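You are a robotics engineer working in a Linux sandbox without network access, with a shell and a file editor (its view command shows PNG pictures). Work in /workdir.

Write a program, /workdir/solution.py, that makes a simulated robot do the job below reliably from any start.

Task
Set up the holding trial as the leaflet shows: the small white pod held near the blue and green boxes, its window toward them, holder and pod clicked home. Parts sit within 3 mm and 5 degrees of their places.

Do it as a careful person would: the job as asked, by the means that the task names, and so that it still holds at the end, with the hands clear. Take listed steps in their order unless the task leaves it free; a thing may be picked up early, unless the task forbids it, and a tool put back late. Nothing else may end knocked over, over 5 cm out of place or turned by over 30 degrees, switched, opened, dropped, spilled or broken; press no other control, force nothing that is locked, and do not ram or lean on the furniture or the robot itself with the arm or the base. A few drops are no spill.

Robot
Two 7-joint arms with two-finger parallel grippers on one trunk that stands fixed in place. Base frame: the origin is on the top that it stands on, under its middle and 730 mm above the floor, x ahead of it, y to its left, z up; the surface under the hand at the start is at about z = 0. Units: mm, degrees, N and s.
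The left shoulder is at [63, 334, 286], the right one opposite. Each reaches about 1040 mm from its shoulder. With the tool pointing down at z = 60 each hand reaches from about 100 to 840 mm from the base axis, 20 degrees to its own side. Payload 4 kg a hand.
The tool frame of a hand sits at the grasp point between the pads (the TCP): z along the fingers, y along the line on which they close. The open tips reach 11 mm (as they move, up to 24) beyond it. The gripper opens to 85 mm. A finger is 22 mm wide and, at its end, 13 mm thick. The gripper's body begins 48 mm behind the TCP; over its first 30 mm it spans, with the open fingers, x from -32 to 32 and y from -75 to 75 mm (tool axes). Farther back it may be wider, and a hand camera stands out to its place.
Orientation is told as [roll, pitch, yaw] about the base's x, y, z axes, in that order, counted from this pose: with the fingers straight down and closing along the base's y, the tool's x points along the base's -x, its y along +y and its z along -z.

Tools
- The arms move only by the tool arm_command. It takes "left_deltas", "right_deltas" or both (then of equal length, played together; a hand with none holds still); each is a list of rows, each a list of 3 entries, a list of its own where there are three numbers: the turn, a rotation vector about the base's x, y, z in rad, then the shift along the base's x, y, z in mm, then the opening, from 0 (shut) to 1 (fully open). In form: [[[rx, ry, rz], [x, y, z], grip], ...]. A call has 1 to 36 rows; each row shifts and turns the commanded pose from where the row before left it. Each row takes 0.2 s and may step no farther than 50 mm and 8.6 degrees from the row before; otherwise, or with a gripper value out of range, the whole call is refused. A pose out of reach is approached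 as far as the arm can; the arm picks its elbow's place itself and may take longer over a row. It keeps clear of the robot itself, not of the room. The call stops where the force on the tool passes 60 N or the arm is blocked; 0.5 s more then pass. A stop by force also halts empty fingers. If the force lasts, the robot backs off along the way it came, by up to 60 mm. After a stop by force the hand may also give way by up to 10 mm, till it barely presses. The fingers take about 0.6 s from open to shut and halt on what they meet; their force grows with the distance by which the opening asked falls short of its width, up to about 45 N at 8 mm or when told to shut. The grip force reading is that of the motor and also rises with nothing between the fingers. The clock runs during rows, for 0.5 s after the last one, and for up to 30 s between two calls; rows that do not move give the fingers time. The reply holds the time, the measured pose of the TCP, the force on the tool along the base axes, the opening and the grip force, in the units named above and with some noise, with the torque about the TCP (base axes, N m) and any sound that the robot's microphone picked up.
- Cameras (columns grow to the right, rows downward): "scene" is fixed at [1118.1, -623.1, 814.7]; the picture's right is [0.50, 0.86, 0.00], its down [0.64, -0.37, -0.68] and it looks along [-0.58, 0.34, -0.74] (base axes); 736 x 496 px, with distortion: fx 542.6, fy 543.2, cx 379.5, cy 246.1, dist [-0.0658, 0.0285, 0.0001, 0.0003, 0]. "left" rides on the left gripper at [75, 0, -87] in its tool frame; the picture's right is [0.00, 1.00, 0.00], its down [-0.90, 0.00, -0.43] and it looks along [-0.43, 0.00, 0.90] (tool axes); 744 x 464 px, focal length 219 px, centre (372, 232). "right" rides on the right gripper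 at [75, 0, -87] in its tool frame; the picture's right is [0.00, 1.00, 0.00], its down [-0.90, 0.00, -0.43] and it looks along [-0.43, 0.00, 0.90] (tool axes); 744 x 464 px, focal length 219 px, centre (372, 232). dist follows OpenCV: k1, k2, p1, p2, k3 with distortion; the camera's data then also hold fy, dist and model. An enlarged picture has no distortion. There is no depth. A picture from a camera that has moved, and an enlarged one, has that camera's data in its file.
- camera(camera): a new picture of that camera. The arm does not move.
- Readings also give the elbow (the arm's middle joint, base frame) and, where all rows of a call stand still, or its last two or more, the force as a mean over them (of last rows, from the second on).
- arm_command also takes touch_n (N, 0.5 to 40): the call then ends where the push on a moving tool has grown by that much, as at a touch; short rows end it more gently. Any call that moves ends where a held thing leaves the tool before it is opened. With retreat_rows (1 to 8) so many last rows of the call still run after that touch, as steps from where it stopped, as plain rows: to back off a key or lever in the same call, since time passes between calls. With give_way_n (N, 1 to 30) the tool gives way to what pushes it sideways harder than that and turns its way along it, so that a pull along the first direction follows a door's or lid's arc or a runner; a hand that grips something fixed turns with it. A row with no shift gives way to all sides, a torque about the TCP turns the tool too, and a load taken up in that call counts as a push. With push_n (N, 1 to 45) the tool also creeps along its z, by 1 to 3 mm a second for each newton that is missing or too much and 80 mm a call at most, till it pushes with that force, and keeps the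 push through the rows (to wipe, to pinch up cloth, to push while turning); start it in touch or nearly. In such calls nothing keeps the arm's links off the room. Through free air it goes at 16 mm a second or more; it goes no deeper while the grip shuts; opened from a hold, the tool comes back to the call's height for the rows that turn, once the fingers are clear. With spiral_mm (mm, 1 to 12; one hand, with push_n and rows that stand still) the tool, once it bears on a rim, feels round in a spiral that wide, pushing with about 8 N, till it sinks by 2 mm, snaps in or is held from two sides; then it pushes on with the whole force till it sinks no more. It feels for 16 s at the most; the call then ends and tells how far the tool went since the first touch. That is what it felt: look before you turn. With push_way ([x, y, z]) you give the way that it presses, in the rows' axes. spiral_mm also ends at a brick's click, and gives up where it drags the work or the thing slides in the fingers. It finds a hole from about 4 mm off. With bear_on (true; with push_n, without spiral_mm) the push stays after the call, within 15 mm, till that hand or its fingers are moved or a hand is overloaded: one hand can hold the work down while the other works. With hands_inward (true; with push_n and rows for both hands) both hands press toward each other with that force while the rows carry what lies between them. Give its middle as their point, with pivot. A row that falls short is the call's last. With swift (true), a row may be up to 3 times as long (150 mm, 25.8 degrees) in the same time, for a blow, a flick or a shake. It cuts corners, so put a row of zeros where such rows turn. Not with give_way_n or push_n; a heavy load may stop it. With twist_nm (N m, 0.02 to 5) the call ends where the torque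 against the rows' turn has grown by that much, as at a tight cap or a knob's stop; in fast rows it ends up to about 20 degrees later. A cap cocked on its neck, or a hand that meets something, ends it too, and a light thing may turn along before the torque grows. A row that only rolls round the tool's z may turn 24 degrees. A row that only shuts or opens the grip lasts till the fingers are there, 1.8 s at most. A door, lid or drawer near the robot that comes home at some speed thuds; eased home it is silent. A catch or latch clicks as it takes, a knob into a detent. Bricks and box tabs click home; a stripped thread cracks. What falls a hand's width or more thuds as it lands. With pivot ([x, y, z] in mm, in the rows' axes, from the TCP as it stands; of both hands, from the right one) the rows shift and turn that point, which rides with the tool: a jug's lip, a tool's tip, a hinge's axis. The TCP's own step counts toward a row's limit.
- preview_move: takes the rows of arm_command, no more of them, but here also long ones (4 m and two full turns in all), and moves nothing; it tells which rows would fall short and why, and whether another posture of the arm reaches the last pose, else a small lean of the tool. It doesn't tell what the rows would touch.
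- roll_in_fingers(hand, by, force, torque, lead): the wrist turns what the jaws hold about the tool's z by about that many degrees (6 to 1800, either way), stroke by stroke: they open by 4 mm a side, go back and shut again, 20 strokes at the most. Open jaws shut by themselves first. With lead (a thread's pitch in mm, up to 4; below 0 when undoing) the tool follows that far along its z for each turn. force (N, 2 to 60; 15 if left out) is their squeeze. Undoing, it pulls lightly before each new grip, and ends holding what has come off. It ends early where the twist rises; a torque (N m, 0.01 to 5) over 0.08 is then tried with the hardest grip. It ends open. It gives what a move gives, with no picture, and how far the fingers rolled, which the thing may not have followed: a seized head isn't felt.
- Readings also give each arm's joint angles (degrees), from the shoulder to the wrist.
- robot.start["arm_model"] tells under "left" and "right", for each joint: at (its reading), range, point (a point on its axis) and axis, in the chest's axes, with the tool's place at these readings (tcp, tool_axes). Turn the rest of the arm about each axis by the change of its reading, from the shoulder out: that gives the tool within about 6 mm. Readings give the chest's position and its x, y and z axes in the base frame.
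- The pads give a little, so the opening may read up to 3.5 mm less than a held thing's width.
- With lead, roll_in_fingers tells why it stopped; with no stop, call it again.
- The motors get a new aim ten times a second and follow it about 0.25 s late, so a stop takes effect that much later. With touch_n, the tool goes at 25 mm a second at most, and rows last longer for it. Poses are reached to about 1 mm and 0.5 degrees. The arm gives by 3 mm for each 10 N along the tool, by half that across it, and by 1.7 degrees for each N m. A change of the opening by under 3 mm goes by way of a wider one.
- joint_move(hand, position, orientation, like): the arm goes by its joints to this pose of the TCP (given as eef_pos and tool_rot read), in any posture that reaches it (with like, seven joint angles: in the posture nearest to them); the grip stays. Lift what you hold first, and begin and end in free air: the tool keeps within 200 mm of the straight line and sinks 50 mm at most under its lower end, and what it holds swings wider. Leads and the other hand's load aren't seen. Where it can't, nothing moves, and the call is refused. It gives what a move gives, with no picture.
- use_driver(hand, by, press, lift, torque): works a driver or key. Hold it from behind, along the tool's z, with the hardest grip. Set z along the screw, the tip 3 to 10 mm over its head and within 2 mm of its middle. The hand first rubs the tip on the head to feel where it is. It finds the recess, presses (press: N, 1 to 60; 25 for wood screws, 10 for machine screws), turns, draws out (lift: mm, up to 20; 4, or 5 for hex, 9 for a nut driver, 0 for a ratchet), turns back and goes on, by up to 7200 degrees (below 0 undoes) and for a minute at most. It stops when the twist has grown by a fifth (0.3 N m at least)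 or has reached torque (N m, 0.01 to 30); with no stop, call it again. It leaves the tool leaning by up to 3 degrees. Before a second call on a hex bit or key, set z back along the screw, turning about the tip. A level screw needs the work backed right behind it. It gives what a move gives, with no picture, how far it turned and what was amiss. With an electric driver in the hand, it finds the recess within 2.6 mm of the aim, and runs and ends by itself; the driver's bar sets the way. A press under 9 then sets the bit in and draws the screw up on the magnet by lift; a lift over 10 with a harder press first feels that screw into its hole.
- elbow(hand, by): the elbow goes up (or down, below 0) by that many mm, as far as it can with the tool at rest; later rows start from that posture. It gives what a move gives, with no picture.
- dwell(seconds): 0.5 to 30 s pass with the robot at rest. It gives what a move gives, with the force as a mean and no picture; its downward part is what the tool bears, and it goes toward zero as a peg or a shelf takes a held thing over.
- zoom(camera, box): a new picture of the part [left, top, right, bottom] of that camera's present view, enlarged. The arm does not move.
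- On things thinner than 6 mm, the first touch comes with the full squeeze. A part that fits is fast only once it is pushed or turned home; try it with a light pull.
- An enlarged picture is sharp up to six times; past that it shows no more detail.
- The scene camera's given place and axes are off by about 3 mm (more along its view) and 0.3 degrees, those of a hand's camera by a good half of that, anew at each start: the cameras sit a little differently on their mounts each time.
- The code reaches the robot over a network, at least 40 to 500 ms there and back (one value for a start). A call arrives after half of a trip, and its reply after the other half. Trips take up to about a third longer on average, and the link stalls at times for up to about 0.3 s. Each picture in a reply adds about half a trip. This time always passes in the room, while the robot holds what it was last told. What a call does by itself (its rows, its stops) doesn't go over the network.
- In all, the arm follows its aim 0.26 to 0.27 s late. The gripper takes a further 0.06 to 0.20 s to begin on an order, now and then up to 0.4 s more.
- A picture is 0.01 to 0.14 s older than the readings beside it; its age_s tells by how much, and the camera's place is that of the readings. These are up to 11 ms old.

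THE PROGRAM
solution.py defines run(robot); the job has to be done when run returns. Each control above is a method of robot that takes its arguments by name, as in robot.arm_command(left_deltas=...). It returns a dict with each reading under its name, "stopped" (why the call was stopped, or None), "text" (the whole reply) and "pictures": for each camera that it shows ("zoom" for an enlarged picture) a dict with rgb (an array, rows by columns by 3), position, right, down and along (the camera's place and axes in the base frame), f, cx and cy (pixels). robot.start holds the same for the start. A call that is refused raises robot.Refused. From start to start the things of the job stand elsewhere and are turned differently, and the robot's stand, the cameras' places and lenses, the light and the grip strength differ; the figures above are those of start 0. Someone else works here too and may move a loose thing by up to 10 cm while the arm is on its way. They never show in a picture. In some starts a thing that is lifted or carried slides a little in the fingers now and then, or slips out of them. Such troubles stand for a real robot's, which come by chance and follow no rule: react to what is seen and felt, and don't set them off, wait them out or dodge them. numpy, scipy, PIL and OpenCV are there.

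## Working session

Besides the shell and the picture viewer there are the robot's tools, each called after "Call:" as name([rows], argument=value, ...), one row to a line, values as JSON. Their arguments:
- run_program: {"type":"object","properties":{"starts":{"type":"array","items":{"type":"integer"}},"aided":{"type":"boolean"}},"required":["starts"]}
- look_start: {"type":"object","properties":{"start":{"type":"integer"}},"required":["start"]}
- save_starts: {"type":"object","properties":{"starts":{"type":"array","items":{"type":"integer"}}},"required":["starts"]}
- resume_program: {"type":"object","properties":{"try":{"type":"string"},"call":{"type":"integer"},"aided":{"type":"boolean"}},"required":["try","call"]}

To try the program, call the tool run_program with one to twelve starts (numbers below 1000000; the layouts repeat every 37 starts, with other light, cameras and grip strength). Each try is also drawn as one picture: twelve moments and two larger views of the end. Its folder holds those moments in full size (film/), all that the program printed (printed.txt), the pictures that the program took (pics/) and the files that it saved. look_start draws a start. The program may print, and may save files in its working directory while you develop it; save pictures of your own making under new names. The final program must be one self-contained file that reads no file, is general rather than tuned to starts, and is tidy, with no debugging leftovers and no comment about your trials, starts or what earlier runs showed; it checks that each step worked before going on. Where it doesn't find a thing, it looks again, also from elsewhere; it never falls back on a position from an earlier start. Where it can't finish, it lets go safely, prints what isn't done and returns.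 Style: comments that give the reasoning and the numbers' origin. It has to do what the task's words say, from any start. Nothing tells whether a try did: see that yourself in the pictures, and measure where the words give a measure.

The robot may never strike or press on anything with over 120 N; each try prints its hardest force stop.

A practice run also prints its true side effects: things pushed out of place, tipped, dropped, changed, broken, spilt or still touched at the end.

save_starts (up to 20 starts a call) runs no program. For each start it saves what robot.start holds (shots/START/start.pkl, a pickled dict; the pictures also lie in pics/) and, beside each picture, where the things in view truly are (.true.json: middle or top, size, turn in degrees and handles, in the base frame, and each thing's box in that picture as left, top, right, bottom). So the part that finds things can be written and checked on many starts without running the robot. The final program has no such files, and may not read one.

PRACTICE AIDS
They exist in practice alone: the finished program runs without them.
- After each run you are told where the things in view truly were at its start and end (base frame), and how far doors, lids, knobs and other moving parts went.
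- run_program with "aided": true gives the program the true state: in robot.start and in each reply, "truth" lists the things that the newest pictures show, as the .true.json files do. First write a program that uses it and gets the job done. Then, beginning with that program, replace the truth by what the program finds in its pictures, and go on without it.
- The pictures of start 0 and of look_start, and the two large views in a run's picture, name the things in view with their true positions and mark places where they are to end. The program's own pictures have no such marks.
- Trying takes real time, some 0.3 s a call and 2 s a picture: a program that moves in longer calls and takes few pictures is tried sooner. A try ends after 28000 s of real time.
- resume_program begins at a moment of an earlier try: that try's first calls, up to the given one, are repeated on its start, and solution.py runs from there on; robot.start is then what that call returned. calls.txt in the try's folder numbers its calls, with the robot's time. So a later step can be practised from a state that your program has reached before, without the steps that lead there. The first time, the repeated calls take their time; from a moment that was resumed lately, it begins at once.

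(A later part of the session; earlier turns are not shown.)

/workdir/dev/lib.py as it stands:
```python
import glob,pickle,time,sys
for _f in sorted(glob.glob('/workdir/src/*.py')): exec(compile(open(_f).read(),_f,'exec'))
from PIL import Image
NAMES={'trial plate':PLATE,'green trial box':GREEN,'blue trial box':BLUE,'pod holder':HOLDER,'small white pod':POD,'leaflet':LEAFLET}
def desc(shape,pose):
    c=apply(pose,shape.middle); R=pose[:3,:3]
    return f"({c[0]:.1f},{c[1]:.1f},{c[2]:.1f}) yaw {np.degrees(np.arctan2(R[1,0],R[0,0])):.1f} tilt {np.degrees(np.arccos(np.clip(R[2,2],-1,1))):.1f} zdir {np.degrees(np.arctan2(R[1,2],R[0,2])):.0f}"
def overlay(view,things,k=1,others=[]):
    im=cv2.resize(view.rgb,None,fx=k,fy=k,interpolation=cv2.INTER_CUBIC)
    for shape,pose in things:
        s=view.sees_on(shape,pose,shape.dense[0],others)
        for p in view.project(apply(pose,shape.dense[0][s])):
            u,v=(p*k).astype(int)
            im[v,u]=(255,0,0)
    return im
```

```bash
cd /workdir && cat src/50_planning.py src/60_arm.py
```

```text
# ---------------------------------------------------------------------------- planning

MAT = 4  # The parts mat is this thick; the fingers treat the whole table as that high.
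HEADROOM = 135  # The empty hand travels above the tallest part, wherever that has been put.
PLAY = 14  # The fingers open this much wider than the part, to go round it or to let go.
BACK = frame(place=(0, 0, -60))  # From a grasp to where the fingers are clear of the part.
LIFT = 30  # A gripped part first rises this far: out of the deepest hole, 18 mm.
STEEPEST = 62  # Tilted farther from straight down, the hand's body is too near the table.
CAMERA = (75, 0, -87)  # The hand camera's place in the tool frame, by the robot's manual.

# A camera that looks straight down, with the top of its picture toward x.
DOWNWARD = np.array([[0, -1, 0], [-1, 0, 0], [0, 0, -1.0]])


def tilt(tools):
    return np.degrees(np.arccos(np.clip(-tools[..., 2, 2], -1, 1)))


@functools.cache
def grasps_of(part):
    """For each way to close on the part: its width, tool poses in its frame and their costs."""
    sets = []
    for axis, held in part.grips:
        width = held[1, axis] - held[0, axis]
        closing, along = np.eye(3)[axis], np.eye(3)[axis - 1]
        square = np.c_[np.cross(closing, along), closing, along]
        rotations = turn(closing, np.arange(0, 360, 10)) @ square
        rotations = np.concatenate([rotations, rotations @ turn(Z, 180)])
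        deepest = 0.6 * np.delete(held[1] - held[0], axis).min()
        tips = [(aside, 0, depth - finger_reach(width))
                for aside in (0, -10, 10, -22, 22) for depth in np.linspace(-deepest, deepest, 13)]
        poses = (frame(rotations, held.mean(0))[:, None] @ frame(place=tips)).reshape(-1, 4, 4)
        pad = apply(poses, [(x, 0, finger_reach(width) - z)
                            for x in range(-10, 11, 4) for z in range(1, 38, 2)])
        touching = ((pad >= held[0]) & (pad <= held[1])).all(2)
        area = 4 * 2 * touching.sum(1)
        centre = (pad * touching[..., None]).sum(1) / np.maximum(touching.sum(1), 1)[:, None]
        # A wide contact holds best, and one in line with the part's middle pushes it straight.
        lever = np.linalg.norm((centre - part.middle) * (1, 1, 0.2), axis=1)
        # Seen straight along its axis, a part doesn't show how it pivots in the fingers.
        end_on = ramp(unit(apply(poses, CAMERA) - part.middle)[:, 2], 0.95, 0.99)
        costs, keep = 500 / np.maximum(area, 1) + lever / 8 + 2 * end_on, area >= 56
        costs += 40 * (held[1, 2] < part.middle[2])  # A grip at the foot is the last resort.
        for boxes, least in ((gripper_boxes(width)[2:], 5), (gripper_boxes(width + 6)[:2], 1.5),
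                             (swept_gripper(width + PLAY), 1.5)):
            keep[keep] = gap(poses[keep], boxes, np.eye(4), part.boxes) > least
        sets.append((width, poses[keep], costs[keep]))
    return sets


def bottom(tools, load):
    """The height of a load's lowest corner at each tool pose."""
    return np.min([lowest(tools @ offset, boxes) for offset, boxes in load], axis=0)


def swept_gripper(width):
    """The room that the gripper passes through on its way from BACK."""
    return gripper_boxes(width) + [BACK[:3, 3], (0, 0, 0)]


class Room:
    """Where things stand, and the viewpoints, grasps and ways that keep clear of them.

    A load is what moves with the tool: a list of (pose in the tool frame, boxes).
    """

    def __init__(self, model):
        self.model, self.poses = model, {}
        self.places = model.base + (350, 50, 0) + flat_grid(640, 8)  # All that the hand reaches.
        # At first the table is only known to be where the robot stands.
        self.outline = ConvexHull(model.base[:2] * [(1, 1), (1, -1), (0, 0)])
        self.bare = np.zeros((0, 3))  # Places at which a part stands flat.
        self.tried = {part: [] for part in PARTS}  # The grasps so far; a new try prefers others.
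        column, parked_arm = box(46, 46, (0, 340)), box((-60, 460), (-110, 70), (280, 800))
        mast = np.array([box(80, 80, (0, 130)), box(25, 25, (0, 900))])
        self.robot = [(frame(place=model.base), column[None]), (np.eye(4), mast),
                      (frame(place=model.base * (1, -1, 1)), np.array([column, parked_arm]))]

    def solids(self, *without):
        """The known things, and the robot's own columns, mast and left arm."""
        return self.robot + [(pose, shape.boxes) for shape, pose in self.poses.items()
                             if shape not in without]

    def seat(self, part):
        parent, origin = SEATS[part]
        return self.poses[parent] @ frame(place=origin)

    def place(self, shape):
        """The seat as it is when the parts under it sit dead true."""
        if shape is PLATE:
            return self.poses[PLATE]
        parent, origin = SEATS[shape]
        return self.place(parent) @ frame(place=origin)

    def chart(self, views):
        """Adds what overviews show of the table to its outline, and notes the bare places."""
        white, even = ground(views, self.solids(), self.places, self.poses[PLATE][:3, 3])
        known = np.vstack([self.outline.points[self.outline.vertices], self.places[white, :2]])
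        self.outline = ConvexHull(known)
        # The dark mat looks like the floor, so it is told by lying within the outline.
        self.bare = self.places[even & (self.inland(self.places) > 50)][::3]

    def inland(self, points):
        """How far in from the table's edge the points lie."""
        sides = self.outline.equations
        return -(points[..., :2] @ sides[:, :2].T + sides[:, 2]).max(-1)

    def perches(self, part):
        """Places on and against the plate and the earlier parts, where this one may land."""
        near = self.places[np.linalg.norm(self.places - self.poses[PLATE][:3, 3], axis=1) < 140]
        points = np.concatenate([near + height * Z for height in range(16, 120, 18)])
        gaps = np.min([distance_to(points, self.place(shape), shape.boxes)
                       for shape in [PLATE] + PARTS[:PARTS.index(part)]], axis=0)
        return points[(gaps > 0) & (gaps < 10)]

    def clearance(self, tools, load, *without):
        """The least gap, up to 40 mm, between the load at each tool pose and all else."""
        least = np.full(len(tools), 40.0)
        for offset, boxes in load:
            poses = tools @ offset
            least = np.minimum(least, lowest(poses, boxes) - MAT)
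            for pose, solid in self.solids(*without):
                near = gap(poses, hull(boxes), pose, hull(solid)) < least
                if near.any():
                    least[near] = np.minimum(least[near], gap(poses[near], boxes, pose, solid))
        return least

    def reach(self, tools, seeds=None):
        """As Kinematics.solve, but the margin also counts the links' room, 3 mm like a degree."""
        postures, margin = self.model.solve(tools, seeds)
        joints = self.model.forward(postures)[1]
        links = np.concatenate([np.linspace(joints[:, 3], joints[:, end], 8) for end in (1, 5)])
        # The links are 92 mm thick, and the robot won't move them within 40 mm of itself.
        limits = [(solid, 100) for solid in self.robot[1:]]
        if LEAFLET in self.poses:
            limits.append(((self.poses[LEAFLET], LEAFLET.boxes), 72))
        for solid, least in limits:
            margin = np.minimum(margin, (distance_to(links, *solid).min(0) - least) / 3)
        return postures, margin

    def strain(self, tools, width, part, slack=0):
        """What it costs to grip or let go of the part at each tool pose; infinite if it can't be.

        slack: 0 for a plan, and 1 to carry it out when the part has shifted in the fingers.
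        """
        costs, able = tilt(tools) / 10, tilt(tools) < STEEPEST + 4 * slack
        if able.any():
            hand = np.concatenate([gripper_boxes(width)[:2], swept_gripper(width + PLAY)])
            room = self.clearance(tools[able], [(np.eye(4), hand)], part)
            # What stands beside the table is unknown, so the wrist had better stay over it.
            overhang = -self.inland(apply(tools[able], -self.model.wrist_length * Z))
            costs[able] += 3 * ramp(room, 10, 0) + 3 * ramp(overhang, 0, 120)
            able[able] = room > 2 - 2 * slack
        for way in (tools, tools @ BACK, moved(tools, LIFT * Z)):
            if able.any():
                margin = self.reach(way[able])[1]
                costs[able] += ramp(margin, 8, 0) + 10 * ramp(margin, 0, -SPARE)
                able[able] = margin > -SPARE + 1.5 * (1 - slack)
        return np.where(able, costs, np.inf)

    def cheapest(self, part, width, grasps, costs, targets):
        """The best of the grasps with the best of the targets: (cost, grasp, target), or None.

        targets: poses for the part, and their costs.
        """
        tools = (targets[0][:, None] @ grasps).reshape(-1, 4, 4)
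        costs = np.add.outer(targets[1], costs).ravel()
        hopes = np.where(tilt(tools) < STEEPEST, costs + tilt(tools) / 10, np.inf)
        order, best = np.argsort(hopes)[:min(np.isfinite(hopes).sum(), 4000)], (np.inf, None)
        for first in range(0, len(order), 250):
            batch = order[first:first + 250]
            if hopes[batch[0]] > best[0] - 1:
                break
            totals = costs[batch] + self.strain(tools[batch], width, part)
            best = min(best, (totals.min(), batch[totals.argmin()]), key=lambda entry: entry[0])
        if best[1] is not None:
            return best[0], grasps[best[1] % len(grasps)], targets[0][best[1] // len(grasps)]

    def transfer(self, part, grips, targets):
        """How to take the part to one of the targets: (width, grasp, target), or None."""
        plans = []
        for width, grasps, costs in grips:
            costs = costs + self.strain(self.poses[part] @ grasps, width, part)
            for tried in self.tried[part]:
                costs += 1.5 * (angle_between(grasps, tried) < 25)
            able = np.isfinite(costs)
            plan = self.cheapest(part, width, grasps[able], costs[able], targets)
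            if plan:
                plans.append((plan[0], width, *plan[1:]))
        return min(plans, key=lambda plan: plan[0])[1:] if plans else None

    def seating_grips(self, part):
        """The grasps by which the part may be seated, as grasps_of gives them.

        Gripped over its tabs or from aside the holder pivots, so those are its last resort.
        """
        if part is not HOLDER:
            return grasps_of(part)
        if len(self.tried[part]) > 4:
            return grasps_of(part)[:2]
        width, grasps, costs = grasps_of(part)[1]
        return [(width, grasps[tilt(grasps) < 45], costs[tilt(grasps) < 45])]

    def seats(self, part):
        """The part's poses in its seat, as targets."""
        return self.seat(part) @ part.same, np.zeros(len(part.same))

    def prospects(self, part, poses):
        """What it costs to seat the part from each pose: 30 if that takes another stop."""
        best = np.full(len(poses), 30.0)
        for width, grasps, costs in self.seating_grips(part):
            costs = costs + self.strain(self.place(part) @ grasps, width, part)
            tools = poses[:, None] @ grasps
            fair = (tilt(tools) < STEEPEST) & (lowest(tools, gripper_boxes(width)) > MAT + 2)
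            # Only ten of the likeliest grasps are checked; chance spreads them out.
            hopes = np.where(fair, costs + 4 * RANDOM.random(len(costs)), np.inf)
            picks = np.argsort(hopes)[:, :10]
            strains = self.strain((poses[:, None] @ grasps[picks]).reshape(-1, 4, 4), width, part)
            best = np.minimum(best, (costs[picks] + strains.reshape(picks.shape)).min(1))
        return best

    def stops(self, part, now):
        """Targets on the bare table, in easy reach on the part's way from here to its place."""
        spots = self.bare[abs(np.linalg.norm(self.bare - self.model.base, axis=1) - 490) < 190]
        rooms = np.min([distance_to(spots + 15 * Z, *solid) for solid in self.solids(part)], axis=0)
        detours = sum(np.linalg.norm(spots - end[:3, 3], axis=1) for end in (now, self.place(part)))
        # A part that slips out on its way may bounce 130 mm, so the table's edge is shunned.
        costs = detours / 200 + 4 * ramp(rooms, 140, 60) + 4 * ramp(self.inland(spots), 170, 70)
        chosen = []
        for index in np.argsort(costs):
            apart = all(np.linalg.norm(spots[index] - spots[other]) > 100 for other in chosen)
            if len(chosen) < 4 and apart and rooms[index] > part.radius + 10:
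                chosen.append(index)
        turned = part.resting(np.array([turn(Z, heading) @ rest for rest in part.rests
                                        for heading in range(0, 360, 30)]))
        poses = moved(turned, spots[chosen, None]).reshape(-1, 4, 4)
        # Upright is best. Failing that, another face should come down, to get on from there.
        prices = 5 * (1 - poses[:, 2, 2]) + 3 * (poses[:, 2, :3] @ now[2, :3] > 0.9)
        prices += np.repeat(costs[chosen], len(turned)) + self.prospects(part, poses)
        prices += RANDOM.random(len(poses))
        return (poses[:, None] @ part.same).reshape(-1, 4, 4), np.repeat(prices, len(part.same))

    def viewpoints(self, shape, pose, mount, posture, used):
        """Tool poses for a close look, the best first, unlike the camera poses used so far."""
        middle, cameras, costs = apply(pose, shape.middle), [], []
        for slant, distance in itertools.product((-45, -30, -15, 20, 35, 50), (220, 280, 350)):
            # The fingers begin just under the picture's centre, so the thing must be above it.
            above = np.degrees(np.arcsin(shape.radius / distance)) - 3
            headings = turn(Z, np.arange(0, 360, 30))
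            eyes = middle + distance * headings @ turn(Y, -slant) @ Z
            cameras += list(frame(headings @ turn(Y, above - slant) @ DOWNWARD, eyes))
            costs += [distance / 100 + abs(abs(slant) - 35) / 20] * len(eyes)
        cameras, costs = np.array(cameras), np.array(costs)
        tools, eyes, hand = cameras @ inverse(mount), cameras[:, :3, 3], gripper_boxes(WIDEST)
        postures, margin = self.reach(tools)
        room = self.clearance(tools, [(np.eye(4), hand)])
        able = (margin > 3) & (room > 30) & (lowest(tools, hand) > HEADROOM)
        # Beside the table there may be a chair or other furniture, which only a high hand clears.
        over_table = self.inland(apply(tools, corners(hull(hand)[0]))).min(1) > -40
        able &= over_table | (lowest(tools, hand) > 300)
        points = apply(pose, shape.sparse[0][::3])
        costs += 8 * hidden(points, eyes[:, None], self.solids(shape)).mean(1)
        costs += abs(postures - posture).max(1) / 150
        for camera in used:
            cosine = unit(eyes - middle) @ unit(camera[:3, 3] - middle)
            apart = np.degrees(np.arccos(np.clip(cosine, -1, 1)))
            able &= apart > 10
            costs += 6 * np.exp(-(apart / 35) ** 2)
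            costs += 2 * np.exp(-(angle_between(cameras, camera) / 60) ** 2)
        return tools[able][costs[able].argsort()]

    def route(self, start, goal, load, floor):
        """Three runs of poses: up, across as little above the floor level as may be, and down."""
        best, most = None, 1
        for level in range(floor, floor + 220, 15):
            tops = [self.raised(end, load, level) for end in (start, goal)]
            for across in self.crossings(*tops):
                room = self.clearance(across, load).min()
                if room > most + 2 and bottom(across, load).min() > floor - 8:
                    best, most = [tops[0][None], across, goal[None]], room
                if most > 18:
                    return best
        if best is None:
            raise Setback("there is no clear way for the hand")
        return best

    def low_route(self, start, goal, load):
        """Runs of poses that keep low over open table, and rise only before what is in the way.

        The lower a part is carried, the less it bounces if it slips out.
        """
        up, across, down = self.route(start, goal, load, LIFT)
        low = moved(across, np.outer(LIFT - bottom(across, load), Z))
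        free = (self.clearance(low, load) > 25) & (self.reach(low)[1] > 0)
        if free[:2].all() and not free.all():
            stage = low[free.argmin() - 1]
            with contextlib.suppress(Setback):
                return self.route(start, stage, load, LIFT) + self.route(stage, goal, load, LIFT)
        return [up, across, down]

    def raised(self, tool, load, level):
        """The pose with the load up at that level: straight up if it can be, else aslant.

        If there is no way up, it is the pose as it is.
        """
        rise = level - bottom(tool, load)
        if rise <= 0:
            return tool
        inward = unit((self.model.base - tool[:3, 3]) * (1, 1, 0))
        sides = turn(Z, (0, 180, 90, -90, 45, -45, 135, -135)) @ inward
        backward = -tool[:3, 2] / max(-tool[2, 2], 0.3)  # The way that the fingers came.
        ways = np.vstack([Z] + [Z + slant * sides for slant in (0.3, 0.6, 1)] + [backward])
        tops, now = moved(tool, rise * ways), self.clearance(tool[None], load)[0]
        best, most = tool, min(now - 0.5, 0)
        for top in tops[self.reach(tops)[1] > -SPARE]:
            room = self.clearance(line(tool, top, 8), load).min()
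            if room >= min(now - 0.5, 6):
                return top
            if room > most:
                best, most = top, room
        return best

    def crossings(self, start, goal):
        """Ways from one pose to the other within reach: straight, then as the joints swing.

        The hand turns as the joints do, since the short way round may be past a joint's stop.
        """
        ends, margins = self.reach(np.array([start, goal]))
        swing, distance = abs(ends[1] - ends[0]).max(), np.linalg.norm((goal - start)[:3, 3])
        postures = np.linspace(*ends, int(max(swing / 6, distance / 25)) + 2)
        swung = self.model.forward(postures)[0]
        swung[0], swung[-1] = start, goal
        straight = frame(swung[:, :3, :3], np.linspace(start[:3, 3], goal[:3, 3], len(swung)))
        # An arm that has got outside the limits has to be let back in.
        least = np.linspace(np.clip(margins[0] - 1, -40, -SPARE), -SPARE, len(swung))
        for poses in (straight, swung):
            if (self.reach(poses, postures)[1] > least).all():
                yield poses
# --------------------------------------------------------------------------------- arm

MOST_ROWS = 36


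def row(start, end, opening):
    return [turn_between(start, end).tolist(), (end[:3, 3] - start[:3, 3]).tolist(), opening]


class Arm:
    """Drives the right arm and takes pictures with its camera."""

    def __init__(self, robot):
        self.robot, self.reply, self.model = robot, robot.start, Kinematics(robot.start)
        # Rows add to the commanded pose, about which the tool wanders by up to 1 mm.
        self.aim, self.opening = self.pose, WIDEST
        self.wide = robot.start["pictures"]["right"]
        self.mount = inverse(self.pose) @ camera_pose(self.wide)
        self.white = None
        self.snapped = False  # Whether a catch was last heard to take rather than to let go.

    @property
    def pose(self):
        return tool_pose(self.reply)

    @property
    def posture(self):
        return np.array(self.reply["right_joint angles"])

    @property
    def width(self):
        return self.reply["right_width"]

    def call(self, control, **arguments):
        """Uses one of the robot's moves. Returns why it was stopped, or None."""
        try:
            self.reply = getattr(self.robot, control)(**arguments)
        except self.robot.Refused as refusal:
            raise Setback(f"{control} was refused: {refusal}") from None
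        for sound in re.findall("snap|pop", str(self.reply.get("heard"))):
            self.snapped = sound == "snap"
        stopped = self.reply["stopped"]
        # A row that is out of reach ends a call as a stop does: the next rows start from the tool.
        if not stopped and control == "arm_command" and "out of reach" in self.reply["text"]:
            stopped = "the arm fell short"
        if stopped:
            self.aim = self.pose
        return stopped

    def run_rows(self, poses, **options):
        """One row to each of the poses. Returns why they were stopped, or None."""
        for first in range(0, len(poses), MOST_ROWS):
            path = [self.aim, *poses[first:first + MOST_ROWS]]
            rows = [row(a, b, self.opening / WIDEST) for a, b in itertools.pairwise(path)]
            self.aim = path[-1]
            if stopped := self.call("arm_command", right_deltas=rows, **options):
                return stopped

    def follow(self, *runs):
        """Goes through runs of poses in free air, at up to 140 mm a second."""
        poses = [self.aim]
        for run in runs:
            for pose in run:
                poses += list(line(poses[-1], pose, 28))
            poses.append(poses[-1])  # The arm is a row late; without a pause it cuts the corner.
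        stopped = self.run_rows(poses[1:])
        if stopped and "left the tool" in stopped:
            raise Setback("the part has slipped out of the fingers")
        if stopped or np.linalg.norm(self.reply["right_wrist_force"]) > 20:
            # The way back is clear, unless the fingers have slid off a part that stuck.
            got = np.argmin([len(line(pose, self.aim, 4)) for pose in poses])
            self.run_rows([*line(self.aim, poses[got], 28), *poses[got::-1]], touch_n=10)
            raise Setback(stopped or "something holds the hand back")

    def feel(self, goal, force, step=4):
        """Goes straight to the goal, and tells whether a touch of that force ended it.

        The stop comes a row late, so the push grows by another 2 N for each mm of step.
        """
        way = unit(goal[:3, 3] - self.aim[:3, 3])
        self.run_rows(line(self.aim, goal, step), touch_n=force)
        if not self.reply["stopped"]:
            return False
        # The commanded pose stays on the line, as far along it as the tool has got.
        self.aim = moved(goal, way * (way @ (self.pose[:3, 3] - goal[:3, 3])))
        return True

    def feel_round(self):
        """Slides the held part round on a rim till it sinks into the hole."""
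        if not self.run_rows([self.aim] * 3, push_n=8, push_way=[0, 0, -1], spiral_mm=3):
            self.joint_move(self.pose, self.posture)  # The commanded pose has crept on unseen.

    def press(self, home):
        """Pushes down to the pose and past it till a catch takes, then eases off.

        Arm and fingers give 1 mm for 2 N. A catch needs about 14 N, and from about 18 N on the
        part may slide in the fingers, so the push grows only as far as needed. Under it the arm
        also bends aside by up to 3 mm; each step takes that back, and is short while it lasts.
        """
        aside, depth = np.zeros(3), min(home[2, 3] - self.aim[2, 3], 0)
        while depth < 19:
            stopped = self.run_rows([moved(home, aside - depth * Z)] * 2)
            if stopped or self.reply["right_wrist_force"][2] > 26 or (self.snapped and depth > 2):
                break
            off = (self.pose - home)[:3, 3] * (1, 1, 0)
            aside = np.clip(aside - 0.7 * off, -4, 4)
            depth += 2 if np.linalg.norm(off) < 0.7 else 0.6
        self.run_rows(line(self.aim, self.pose, 5))

    def open_to(self, width):
        self.opening = min(width, WIDEST)
        self.run_rows([self.aim])

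    def joint_move(self, tool, posture):
        angles = Rotation.from_matrix(tool[:3, :3] @ DOWN).as_euler("xyz", degrees=True)
        stopped = self.call("joint_move", hand="right", position=tool[:3, 3].tolist(),
                            orientation=angles.tolist(), like=posture.tolist())
        if stopped:
            raise Setback(stopped)
        self.aim = tool

    def take_posture(self, tool):
        """Goes to the pose by the joints, with the elbow straight up as the plans assume."""
        self.joint_move(tool, self.model.solve(tool[None])[0][0])

    def raise_elbow(self):
        """Rows let the elbow drift aside; this brings it back with the tool at rest."""
        if abs(self.posture[2]) > 12:
            self.call("elbow", hand="right", by=200)

    def make_room(self):
        """Lifts both hands above the leaflet, and parks the left one before its own column."""
        left = tool_pose(self.reply, "left")
        parked = frame(left[:3, :3], self.model.base * (1, -1, 1) + (360, -30, 350))
        raised = moved(self.aim, max(350 - self.aim[2, 3], 0) * Z)
        count = len(line(left, parked, 40)) + 3
        rows = [[[0, 0, 0], ((end - start)[:3, 3] / count).tolist(), 1]
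                for start, end in ((left, parked), (self.aim, raised))]
        self.aim = raised
        if self.call("arm_command", left_deltas=rows[:1] * count, right_deltas=rows[1:] * count):
            raise Setback("the hands were stopped on their way up")

    def look(self, points=None):
        """A view from the hand at rest: the whole picture, or enlarged to hold the points."""
        self.call("dwell", seconds=0.5)
        tool = self.pose
        camera = tool @ self.mount
        if points is None:
            picture = self.robot.camera(camera="right")["pictures"]["right"]
            self.white = white_of(picture["rgb"])
        else:
            whole = View(self.wide, camera, None)
            pixels = np.clip(whole.project(points), 0, whole.size)
            share = np.clip((np.ptp(pixels, axis=0) / whole.size).max(), 1 / 6, 1)  # Sharp to 6x.
            half = share * whole.size / 2
            middle = np.clip((pixels.min(0) + pixels.max(0)) / 2, half, whole.size - half)
            part = np.r_[middle - half, middle + half].round().astype(int).tolist()
            picture = self.robot.zoom(camera="right", box=part)["pictures"]["zoom"]
        # The camera doesn't see itself or its bracket, the gripper's last two boxes.
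        hand = gripper_boxes(self.width)[:-2]
        joints = self.model.forward(self.posture[None])[1][0]
        upper_arm = np.linspace(joints[1], joints[3], 8)[:, None] + box(55, 55, 55)
        return View(picture, camera, self.white, [(tool, hand), (np.eye(4), upper_arm)])
```

```bash
cd /workdir && cat dev/trace.py dev/views.py; sed -n 55,420p runs/038_start320/calls.txt | awk '{printf "%s:%s:%s  ", $1,$2,$4} END {print ""}'; ls runs/038_start320/pics | wc -l; ls runs/038_start320/pics | head -20
```

```text
import pickle, time, traceback
NAMES={'trial plate':PLATE,'green trial box':GREEN,'blue trial box':BLUE,'pod holder':HOLDER,'small white pod':POD,'leaflet':LEAFLET}
LOG=open('log.txt','w'); STATE=dict(job=None,truth={},n=0,calls=0); VIEWS=[]
def log(*a):
    j=STATE['job']; print(f"{j.arm.reply['t']:6.1f} c{STATE['calls']}" if j else '',*a,file=LOG,flush=True)
def desc(shape,pose):
    if pose is None: return 'None'
    c=apply(pose,shape.middle); R=pose[:3,:3]
    return f"({c[0]:.1f},{c[1]:.1f},{c[2]:.1f}) y{np.degrees(np.arctan2(R[1,0],R[0,0])):.1f} t{np.degrees(np.arccos(np.clip(R[2,2],-1,1))):.1f}"
def tr(shape):
    t=STATE['truth'].get(shape); return f"T{tuple(int(x) for x in t['centre'])} y{t['yaw']:.0f} t{t['tilt']}" if t else ''
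def wrap(owner,name,before=None,after=None):
    f=getattr(owner,name) if not isinstance(owner,dict) else owner[name]
    def g(*a,**k):
        if before: before(*a,**k)
        t0=time.time()
        try: r=f(*a,**k)
        except Setback as e:
            if not getattr(e,'told',0): e.told=1; log('!! SETBACK in',name,':',e)
            raise
        if after: after(r,time.time()-t0,*a,**k)
        return r
    if isinstance(owner,dict): owner[name]=g
    else: setattr(owner,name,g)
class Spy:
    def __init__(s,robot): s.r=robot; s.start=robot.start; s.Refused=robot.Refused
    def __getattr__(s,n):
        def f(**k):
            STATE['calls']+=1
            r=getattr(s.r,n)(**k)
            for t in r.get('truth',[]):
                if t['name'] in NAMES: STATE['truth'][NAMES[t['name']]]=t
            if r.get('stopped') or r.get('heard'):
                log('   ',n,{a:b for a,b in k.items() if 'deltas' not in a and a!='push_way'},'heard',r.get('heard'),str(r['stopped'])[:70].replace('(right hand)',''),r.get('right_eef_pos'),'w',r.get('right_width'),r.get('the right tool went since the first touch',''))
            for key in r:
                if 'out of reach' in key and n!='elbow': log('    REACH',key[:10],str(r[key])[:120])
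            if n=='joint_move':
                d=np.round(np.array(k['like'])-STATE['job'].arm.posture)
                if abs(d).max()>15: log('    posture fix',d)
            if n in('zoom','camera'): STATE['pic']=list(r['pictures'].values())[0]
            return r
        return f
def _look(v,dt,arm,*a):
    v.id=len(VIEWS); j=STATE['job']
    p=dict(STATE['pic']); p['rgb']=cv2.imencode('.png',p['rgb'])[1]
    VIEWS.append(dict(pic=p,tool=arm.pose,mount=arm.mount,white=arm.white,width=arm.width,poses={k.name:x for k,x in j.poses.items()},held=j.held and j.held.name,hold=j.hold,truth={k.name:t for k,t in STATE['truth'].items()},call=STATE['calls']))
wrap(Arm,'look',after=_look)
def _search(r,dt,shape,views,others,keys,*a,**k):
    k='leaning' if len(keys[1])>200 else ''; keys=keys[0]
    if not r: log('  search',shape.name,'nothing',len(keys),'keys',tr(shape)); return
    b=r[0]; riv=[f for f in r if shape.error(f.pose,b.pose)[1]>30 or shape.error(f.pose,b.pose)[0]>25]
    log(f"  search {shape.name[:5]} v{[v.id for v in views]} m{b.match:.2f} e{b.evidence:.0f} iv{b.in_view:.1f}",desc(shape,b.pose),tr(shape),f"rival m{riv[0].match:.2f} e{riv[0].evidence:.0f}" if riv else '',k or '',f'{dt:.0f}s')
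wrap(globals(),'search',after=_search)
def _lastview(job):
    p=VIEWS[-1]['pic']; return View(dict(p,rgb=cv2.imdecode(p['rgb'],1)),job.arm.pose@job.arm.mount,job.arm.white,[(job.arm.pose,gripper_boxes(job.arm.width)[:-2])])
def _conf(r,dt,job,shape,pose):
    o=job.room.solids(shape)+([(job.arm.pose@job.hold,job.held.boxes)] if job.held else [])
    f=Fit(shape,r,[_lastview(job)],o); log(f'  confirm {shape.name[:5]} v{len(VIEWS)-1} m{f.match:.2f} iv{f.in_view:.2f} moved',np.round(shape.error(r,pose),1),desc(shape,r),tr(shape))
wrap(Job,'confirm',after=_conf)
def _mh0(job): STATE['hold']=job.hold
def _mh(r,dt,job):
    d=job.hold@inverse(STATE['hold']); m=job.held.middle
    p=VIEWS[-1]['pic']; v=View(dict(p,rgb=cv2.imdecode(p['rgb'],1)),job.arm.pose@job.arm.mount,job.arm.white,[(job.arm.pose,gripper_boxes(job.arm.width)[:-2])])
    f=Fit(job.held,job.arm.pose@job.hold,[v],job.room.solids())
    log(f'  hold v{len(VIEWS)-1} m{f.match:.2f} change',np.round(apply(job.hold,m)-apply(STATE['hold'],m),1),np.round(np.degrees(turn_between(STATE['hold'],job.hold)),1),desc(job.held,job.arm.pose@job.hold),tr(job.held),f'{dt:.0f}s')
wrap(Job,'measure_hold',_mh0,_mh)
wrap(Job,'calibrate',after=lambda r,dt,job: log('calibrated',np.round(job.arm.mount[:3,3],2),desc(PLATE,job.poses[PLATE]),tr(PLATE)))
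wrap(Job,'overview',before=lambda job,*a: log('overview',a))
wrap(Job,'step',before=lambda job,part: log('STEP',part.name))
for n in ('examine','pick','insert','carry','set_down','move_aside','travel','free_hand','find','check_grip'): wrap(Job,n)
wrap(Job,'push_home',after=lambda r,dt,job,t: log('  push_home',r,'snapped',job.arm.snapped,'err place',np.round(job.held.error(job.arm.pose@job.hold,job.room.place(job.held)),1),'F',job.arm.reply['right_wrist_force']))
def _tf(r,dt,room,part,grips,targets):
    if r is None: log('  transfer: none',len(targets[0]),f'{dt:.0f}s'); return
    w,g,t=r; log(f'  transfer w{w:.0f} tilt {tilt(room.poses[part]@g):.0f}->{tilt(t@g):.0f} tip',np.round(apply(g,finger_reach(w)*Z)),'to',desc(part,t),'q',np.round(room.model.solve(np.array([room.poses[part]@g,t@g]))[0]).astype(int).tolist(),f'{dt:.0f}s')
wrap(Room,'transfer',after=_tf)
# PRESSLOG
def _p0(arm,home): STATE['home']=home
def _p1(r,dt,arm,home): STATE['home']=None
wrap(Arm,'press',_p0,_p1)
def _rr(r,dt,arm,poses,**k):
    h=STATE.get('home')
    if h is not None:
        j=STATE['job']; p=arm.pose@j.hold; t=h@j.hold
        log('     press aim',np.round((arm.aim-h)[:3,3],1),'tool',np.round((arm.pose-h)[:3,3],1),'rot',np.round(np.degrees(turn_between(h,arm.pose)),1),'F',arm.reply['right_wrist_force'],'snap',arm.snapped)
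wrap(Arm,'run_rows',after=_rr)
_init=Job.__init__
def _ji(s,robot): _init(s,Spy(robot)); STATE['job']=s
Job.__init__=_ji
_run=run
def run(robot):
    t0=time.time()
    try: _run(robot)
    except Exception: log(traceback.format_exc()); raise
    finally:
        log('END',{k.name[:5]:(tuple(int(x) for x in t['centre']),t['yaw'],t['tilt']) for k,t in STATE['truth'].items()},'undone',[p.name for p in STATE['job'].undone()],f'real {time.time()-t0:.0f}s, cpu {time.process_time():.0f}s, pics {len(VIEWS)}')
        pickle.dump(dict(views=VIEWS,start={k:v for k,v in robot.start.items() if k!='pictures'}),open('views.pkl','wb'))
def _short(r,dt,arm,poses,**k):
    if not r and not k and STATE.get('home') is None and np.linalg.norm((arm.pose-arm.aim)[:3,3])>4: log('    SHORT',np.round((arm.pose-arm.aim)[:3,3],1),np.round(arm.pose[:3,3]),arm.posture,len(poses),arm.reply['text'][-200:].replace('\n',' '))
wrap(Arm,'run_rows',after=_short)
exec(open('/workdir/dev/lib.py').read())
BY={s.name:s for s in NAMES.values()}
def load(run):
    global MODEL
    D=pickle.load(open(glob.glob(f'/workdir/runs/{run}/views.pkl')[0],'rb')); MODEL=Kinematics(D['start']); return D
def mkview(d):
    p=dict(d['pic']); p['rgb']=cv2.imdecode(p['rgb'],1)
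    j=MODEL.forward(MODEL.solve(d['tool'][None])[0])[1][0]
    return View(p,d['tool']@d['mount'],d['white'],[(d['tool'],gripper_boxes(d['width'])[:-2]),(np.eye(4),np.linspace(j[1],j[3],8)[:,None]+box(55,55,55))])
def things(d):
    t=[(BY[k],p) for k,p in d['poses'].items()]
    if d['held'] and d['held'] not in d['poses']: t.append((BY[d['held']],d['tool']@d['hold']))
    return t
def draw(d,th=None):
    v=mkview(d); th=things(d) if th is None else th; im=v.rgb.copy()
    for sh,p in th:
        oth=[(q,s.boxes) for s,q in th if s is not sh]
        s=v.sees_on(sh,p,sh.dense[0],oth)
        for x in v.project(apply(p,sh.dense[0][s])):
            cv2.circle(im,(int(x[0]),int(x[1])),1,(255,0,0),-1)
    return im
if __name__=='__main__':
    D=load(sys.argv[1]); ims=[]
    for i in sys.argv[2:]:
        raw=i.endswith('r'); i=int(i.rstrip('r'))
        im=mkview(D['views'][i]).rgb.copy() if raw else draw(D['views'][i])
        im=cv2.resize(im,(744,464)); cv2.putText(im,str(i),(5,25),0,0.8,(255,0,255),2); ims.append(im)
    while len(ims)%2: ims.append(ims[0]*0)
    Image.fromarray(np.vstack([np.hstack(ims[k:k+2]) for k in range(0,len(ims),2)])).save('/workdir/v.png')
55:153.5:arm_command  56:154.7:arm_command  57:155.8:dwell  58:155.9:zoom  59:164.9:arm_command  60:167.8:arm_command  61:168.6:arm_command  62:170.0:arm_command  63:173.6:arm_command  64:175.0:arm_command  65:181.4:arm_command  66:183.3:elbow  67:185.7:joint_move  68:186.8:dwell  69:186.9:camera  70:188.0:arm_command  71:191.0:arm_command  72:191.9:elbow  73:193.4:joint_move  74:194.4:dwell  75:194.5:camera  76:195.7:arm_command  77:203.6:arm_command  78:205.2:arm_command  79:206.3:elbow  80:207.7:joint_move  81:208.8:dwell  82:208.9:camera  83:210.0:arm_command  84:213.0:arm_command  85:213.9:elbow  86:215.4:joint_move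  87:216.5:dwell  88:216.6:camera  89:227.8:arm_command  90:234.8:arm_command  91:236.0:elbow  92:238.0:joint_move  93:239.1:dwell  94:239.2:zoom  95:240.3:arm_command  96:246.1:arm_command  97:247.1:joint_move  98:248.1:dwell  99:248.2:zoom  100:253.2:arm_command  101:260.8:arm_command  102:262.7:elbow  103:263.5:joint_move  104:264.6:dwell  105:264.7:zoom  106:279.3:arm_command  107:286.3:arm_command  108:287.2:elbow  109:288.6:joint_move  110:289.9:arm_command  111:290.9:dwell  112:291.0:zoom  113:292.2:arm_command  114:295.8:arm_command  115:297.5:arm_command  116:298.7:arm_command  117:299.8:dwell  118:299.9:zoom  119:309.0:arm_command  120:309.8:arm_command  121:311.8:elbow  122:312.9:dwell  123:313.0:zoom  124:314.3:arm_command  125:316.6:arm_command  126:317.8:arm_command  127:321.4:arm_command  128:322.8:arm_command  129:327.0:arm_command  130:327.9:elbow  131:329.1:joint_move  132:330.2:dwell  133:330.3:zoom  134:331.4:arm_command  135:338.1:arm_command  136:339.2:elbow  137:341.0:joint_move  138:342.1:dwell  139:342.1:zoom  140:349.9:arm_command  141:355.7:arm_command  142:357.2:elbow  143:358.7:joint_move  144:360.1:arm_command  145:361.2:dwell  146:361.2:zoom  147:363.2:arm_command  148:371.5:arm_command  149:373.5:arm_command  150:375.3:elbow  151:376.3:joint_move  152:377.3:dwell  153:377.4:camera  154:378.5:arm_command  155:381.6:arm_command  156:382.5:elbow  157:383.9:joint_move  158:385.0:dwell  159:385.1:camera  160:386.2:arm_command  161:394.0:arm_command  162:395.6:arm_command  163:396.5:elbow  164:398.0:joint_move  165:399.0:dwell  166:399.1:camera  167:400.2:arm_command  168:403.3:arm_command  169:404.2:elbow  170:405.6:joint_move  171:406.7:dwell  172:406.8:camera  173:417.0:arm_command  174:422.6:arm_command  175:423.5:elbow  176:425.6:joint_move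  177:426.6:dwell  178:426.7:zoom  179:427.8:arm_command  180:435.7:arm_command  181:436.9:arm_command  182:438.0:elbow  183:439.7:joint_move  184:440.8:dwell  185:440.9:zoom  186:452.8:arm_command  187:459.0:arm_command  188:460.4:elbow  189:462.2:joint_move  190:463.6:arm_command  191:464.7:dwell  192:464.8:zoom  193:465.9:arm_command  194:469.7:arm_command  195:471.2:arm_command  196:472.4:arm_command  197:473.5:dwell  198:473.6:zoom  199:479.6:arm_command  200:480.4:arm_command  201:481.6:arm_command  202:485.4:arm_command  203:486.9:arm_command  204:495.1:arm_command  205:496.2:arm_command  206:497.6:elbow  207:499.4:joint_move  208:500.4:dwell  209:500.5:camera  210:501.6:arm_command  211:504.6:arm_command  212:505.6:elbow  213:507.0:joint_move  214:508.1:dwell  215:508.2:camera  216:509.3:arm_command  217:517.1:arm_command  218:518.8:arm_command  219:519.6:elbow  220:521.1:joint_move  221:522.2:dwell  222:522.2:camera  223:523.4:arm_command  224:526.4:arm_command  225:527.3:elbow  226:528.8:joint_move  227:529.8:dwell  228:529.9:camera  229:544.4:arm_command  230:549.1:arm_command  231:550.0:elbow  232:551.5:joint_move  233:552.5:dwell  234:552.6:zoom  235:553.8:arm_command  236:561.6:arm_command  237:562.6:arm_command  238:563.9:elbow  239:565.3:joint_move  240:566.4:dwell  241:566.4:zoom  242:570.6:arm_command  243:578.4:arm_command  244:585.0:arm_command  245:585.9:elbow  246:588.7:joint_move  247:589.8:dwell  248:589.9:zoom  249:598.5:arm_command  250:605.5:arm_command  251:606.4:elbow  252:608.0:joint_move  253:609.2:arm_command  254:610.3:dwell  255:610.3:zoom  256:611.5:arm_command  257:615.3:arm_command  258:617.0:arm_command  259:618.2:arm_command  260:619.3:dwell  261:619.4:zoom  262:625.5:arm_command  263:626.5:dwell  264:626.6:zoom  265:627.9:arm_command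  266:631.0:arm_command  267:632.0:arm_command  268:635.6:arm_command  269:636.9:arm_command  270:639.0:arm_command  271:639.9:elbow  272:641.3:joint_move  273:642.3:arm_command  274:643.4:dwell  275:643.5:zoom  276:644.6:arm_command  277:652.4:arm_command  278:653.3:elbow  279:655.4:joint_move  280:656.5:dwell  281:656.5:zoom  282:660.6:arm_command  283:668.5:arm_command  284:671.1:arm_command  285:672.0:elbow  286:674.8:joint_move  287:675.9:dwell  288:675.9:zoom  289:684.4:arm_command  290:692.6:arm_command  291:699.7:arm_command  292:701.2:elbow  293:702.7:joint_move  294:703.9:arm_command  295:704.9:dwell  296:705.0:zoom  297:706.1:arm_command  298:710.0:arm_command  299:711.7:arm_command  300:712.9:arm_command  301:714.0:dwell  302:714.0:zoom  303:718.2:arm_command  304:719.2:elbow  305:720.2:dwell  306:720.3:zoom  307:721.8:arm_command  308:724.5:arm_command  309:725.8:arm_command  310:729.4:arm_command  311:730.7:arm_command  312:733.7:arm_command  313:734.6:elbow  314:736.3:joint_move  315:737.4:arm_command  316:738.4:dwell  317:738.5:zoom  318:739.6:arm_command  319:747.4:arm_command  320:748.9:elbow  321:750.1:joint_move  322:751.2:dwell  323:751.3:zoom  324:759.3:arm_command  325:763.1:arm_command  326:764.0:elbow  327:765.4:joint_move  328:766.6:arm_command  329:767.7:dwell  330:767.8:zoom  331:768.9:arm_command  332:772.5:arm_command  333:774.2:arm_command  334:775.5:arm_command  335:776.5:dwell  336:776.6:zoom  337:782.8:arm_command  338:784.0:elbow  339:785.1:dwell  340:785.2:zoom  341:786.5:arm_command  342:789.5:arm_command  343:790.5:arm_command  344:794.1:arm_command  345:795.5:arm_command  346:797.6:arm_command  347:798.9:elbow  348:800.5:joint_move  349:801.5:arm_command  350:802.6:dwell  351:802.6:zoom  352:803.8:arm_command  353:811.6:arm_command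  354:813.0:arm_command  355:813.9:elbow  356:815.8:joint_move  357:816.9:dwell  358:817.0:zoom  359:824.0:arm_command  360:832.4:arm_command  361:834.4:arm_command  362:836.3:elbow  363:837.8:joint_move  364:839.2:arm_command  365:840.3:dwell  366:840.4:zoom  367:841.5:arm_command  368:845.1:arm_command  369:846.8:arm_command  370:848.0:arm_command  371:849.1:dwell  372:849.2:zoom  373:857.9:arm_command  374:858.7:arm_command  375:860.5:arm_command  376:864.1:arm_command  377:865.2:arm_command  378:871.0:arm_command  379:872.9:elbow  380:873.9:joint_move  381:875.0:dwell  382:875.1:camera  383:876.2:arm_command  384:879.2:arm_command  385:880.1:elbow  386:881.6:joint_move  387:882.6:dwell  388:882.7:camera  389:883.9:arm_command  390:891.7:arm_command  391:893.3:arm_command  392:894.3:elbow  393:895.8:joint_move  394:896.9:dwell  395:896.9:camera  396:898.1:arm_command  397:901.1:arm_command  398:902.0:elbow  399:903.5:joint_move  400:904.6:dwell  401:904.6:camera  402:907.9:arm_command  403:915.7:arm_command  404:917.3:arm_command  405:918.6:elbow  406:921.1:joint_move  407:922.1:dwell  408:922.2:camera  409:923.3:arm_command  410:926.4:arm_command  411:927.2:elbow  412:928.7:joint_move  413:929.8:dwell  414:929.8:camera  415:931.0:arm_command  416:938.8:arm_command  417:940.4:arm_command  418:941.3:elbow  419:942.7:joint_move  420:943.8:dwell  
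232
000_left.json
000_left.png
000_right.json
000_right.png
000_scene.json
000_scene.png
005_right.json
005_right.png
009_right.json
009_right.png
013_right.json
013_right.png
016_right.json
016_right.png
024_zoom.json
024_zoom.png
032_zoom.json
032_zoom.png
038_zoom.json
038_zoom.png
```

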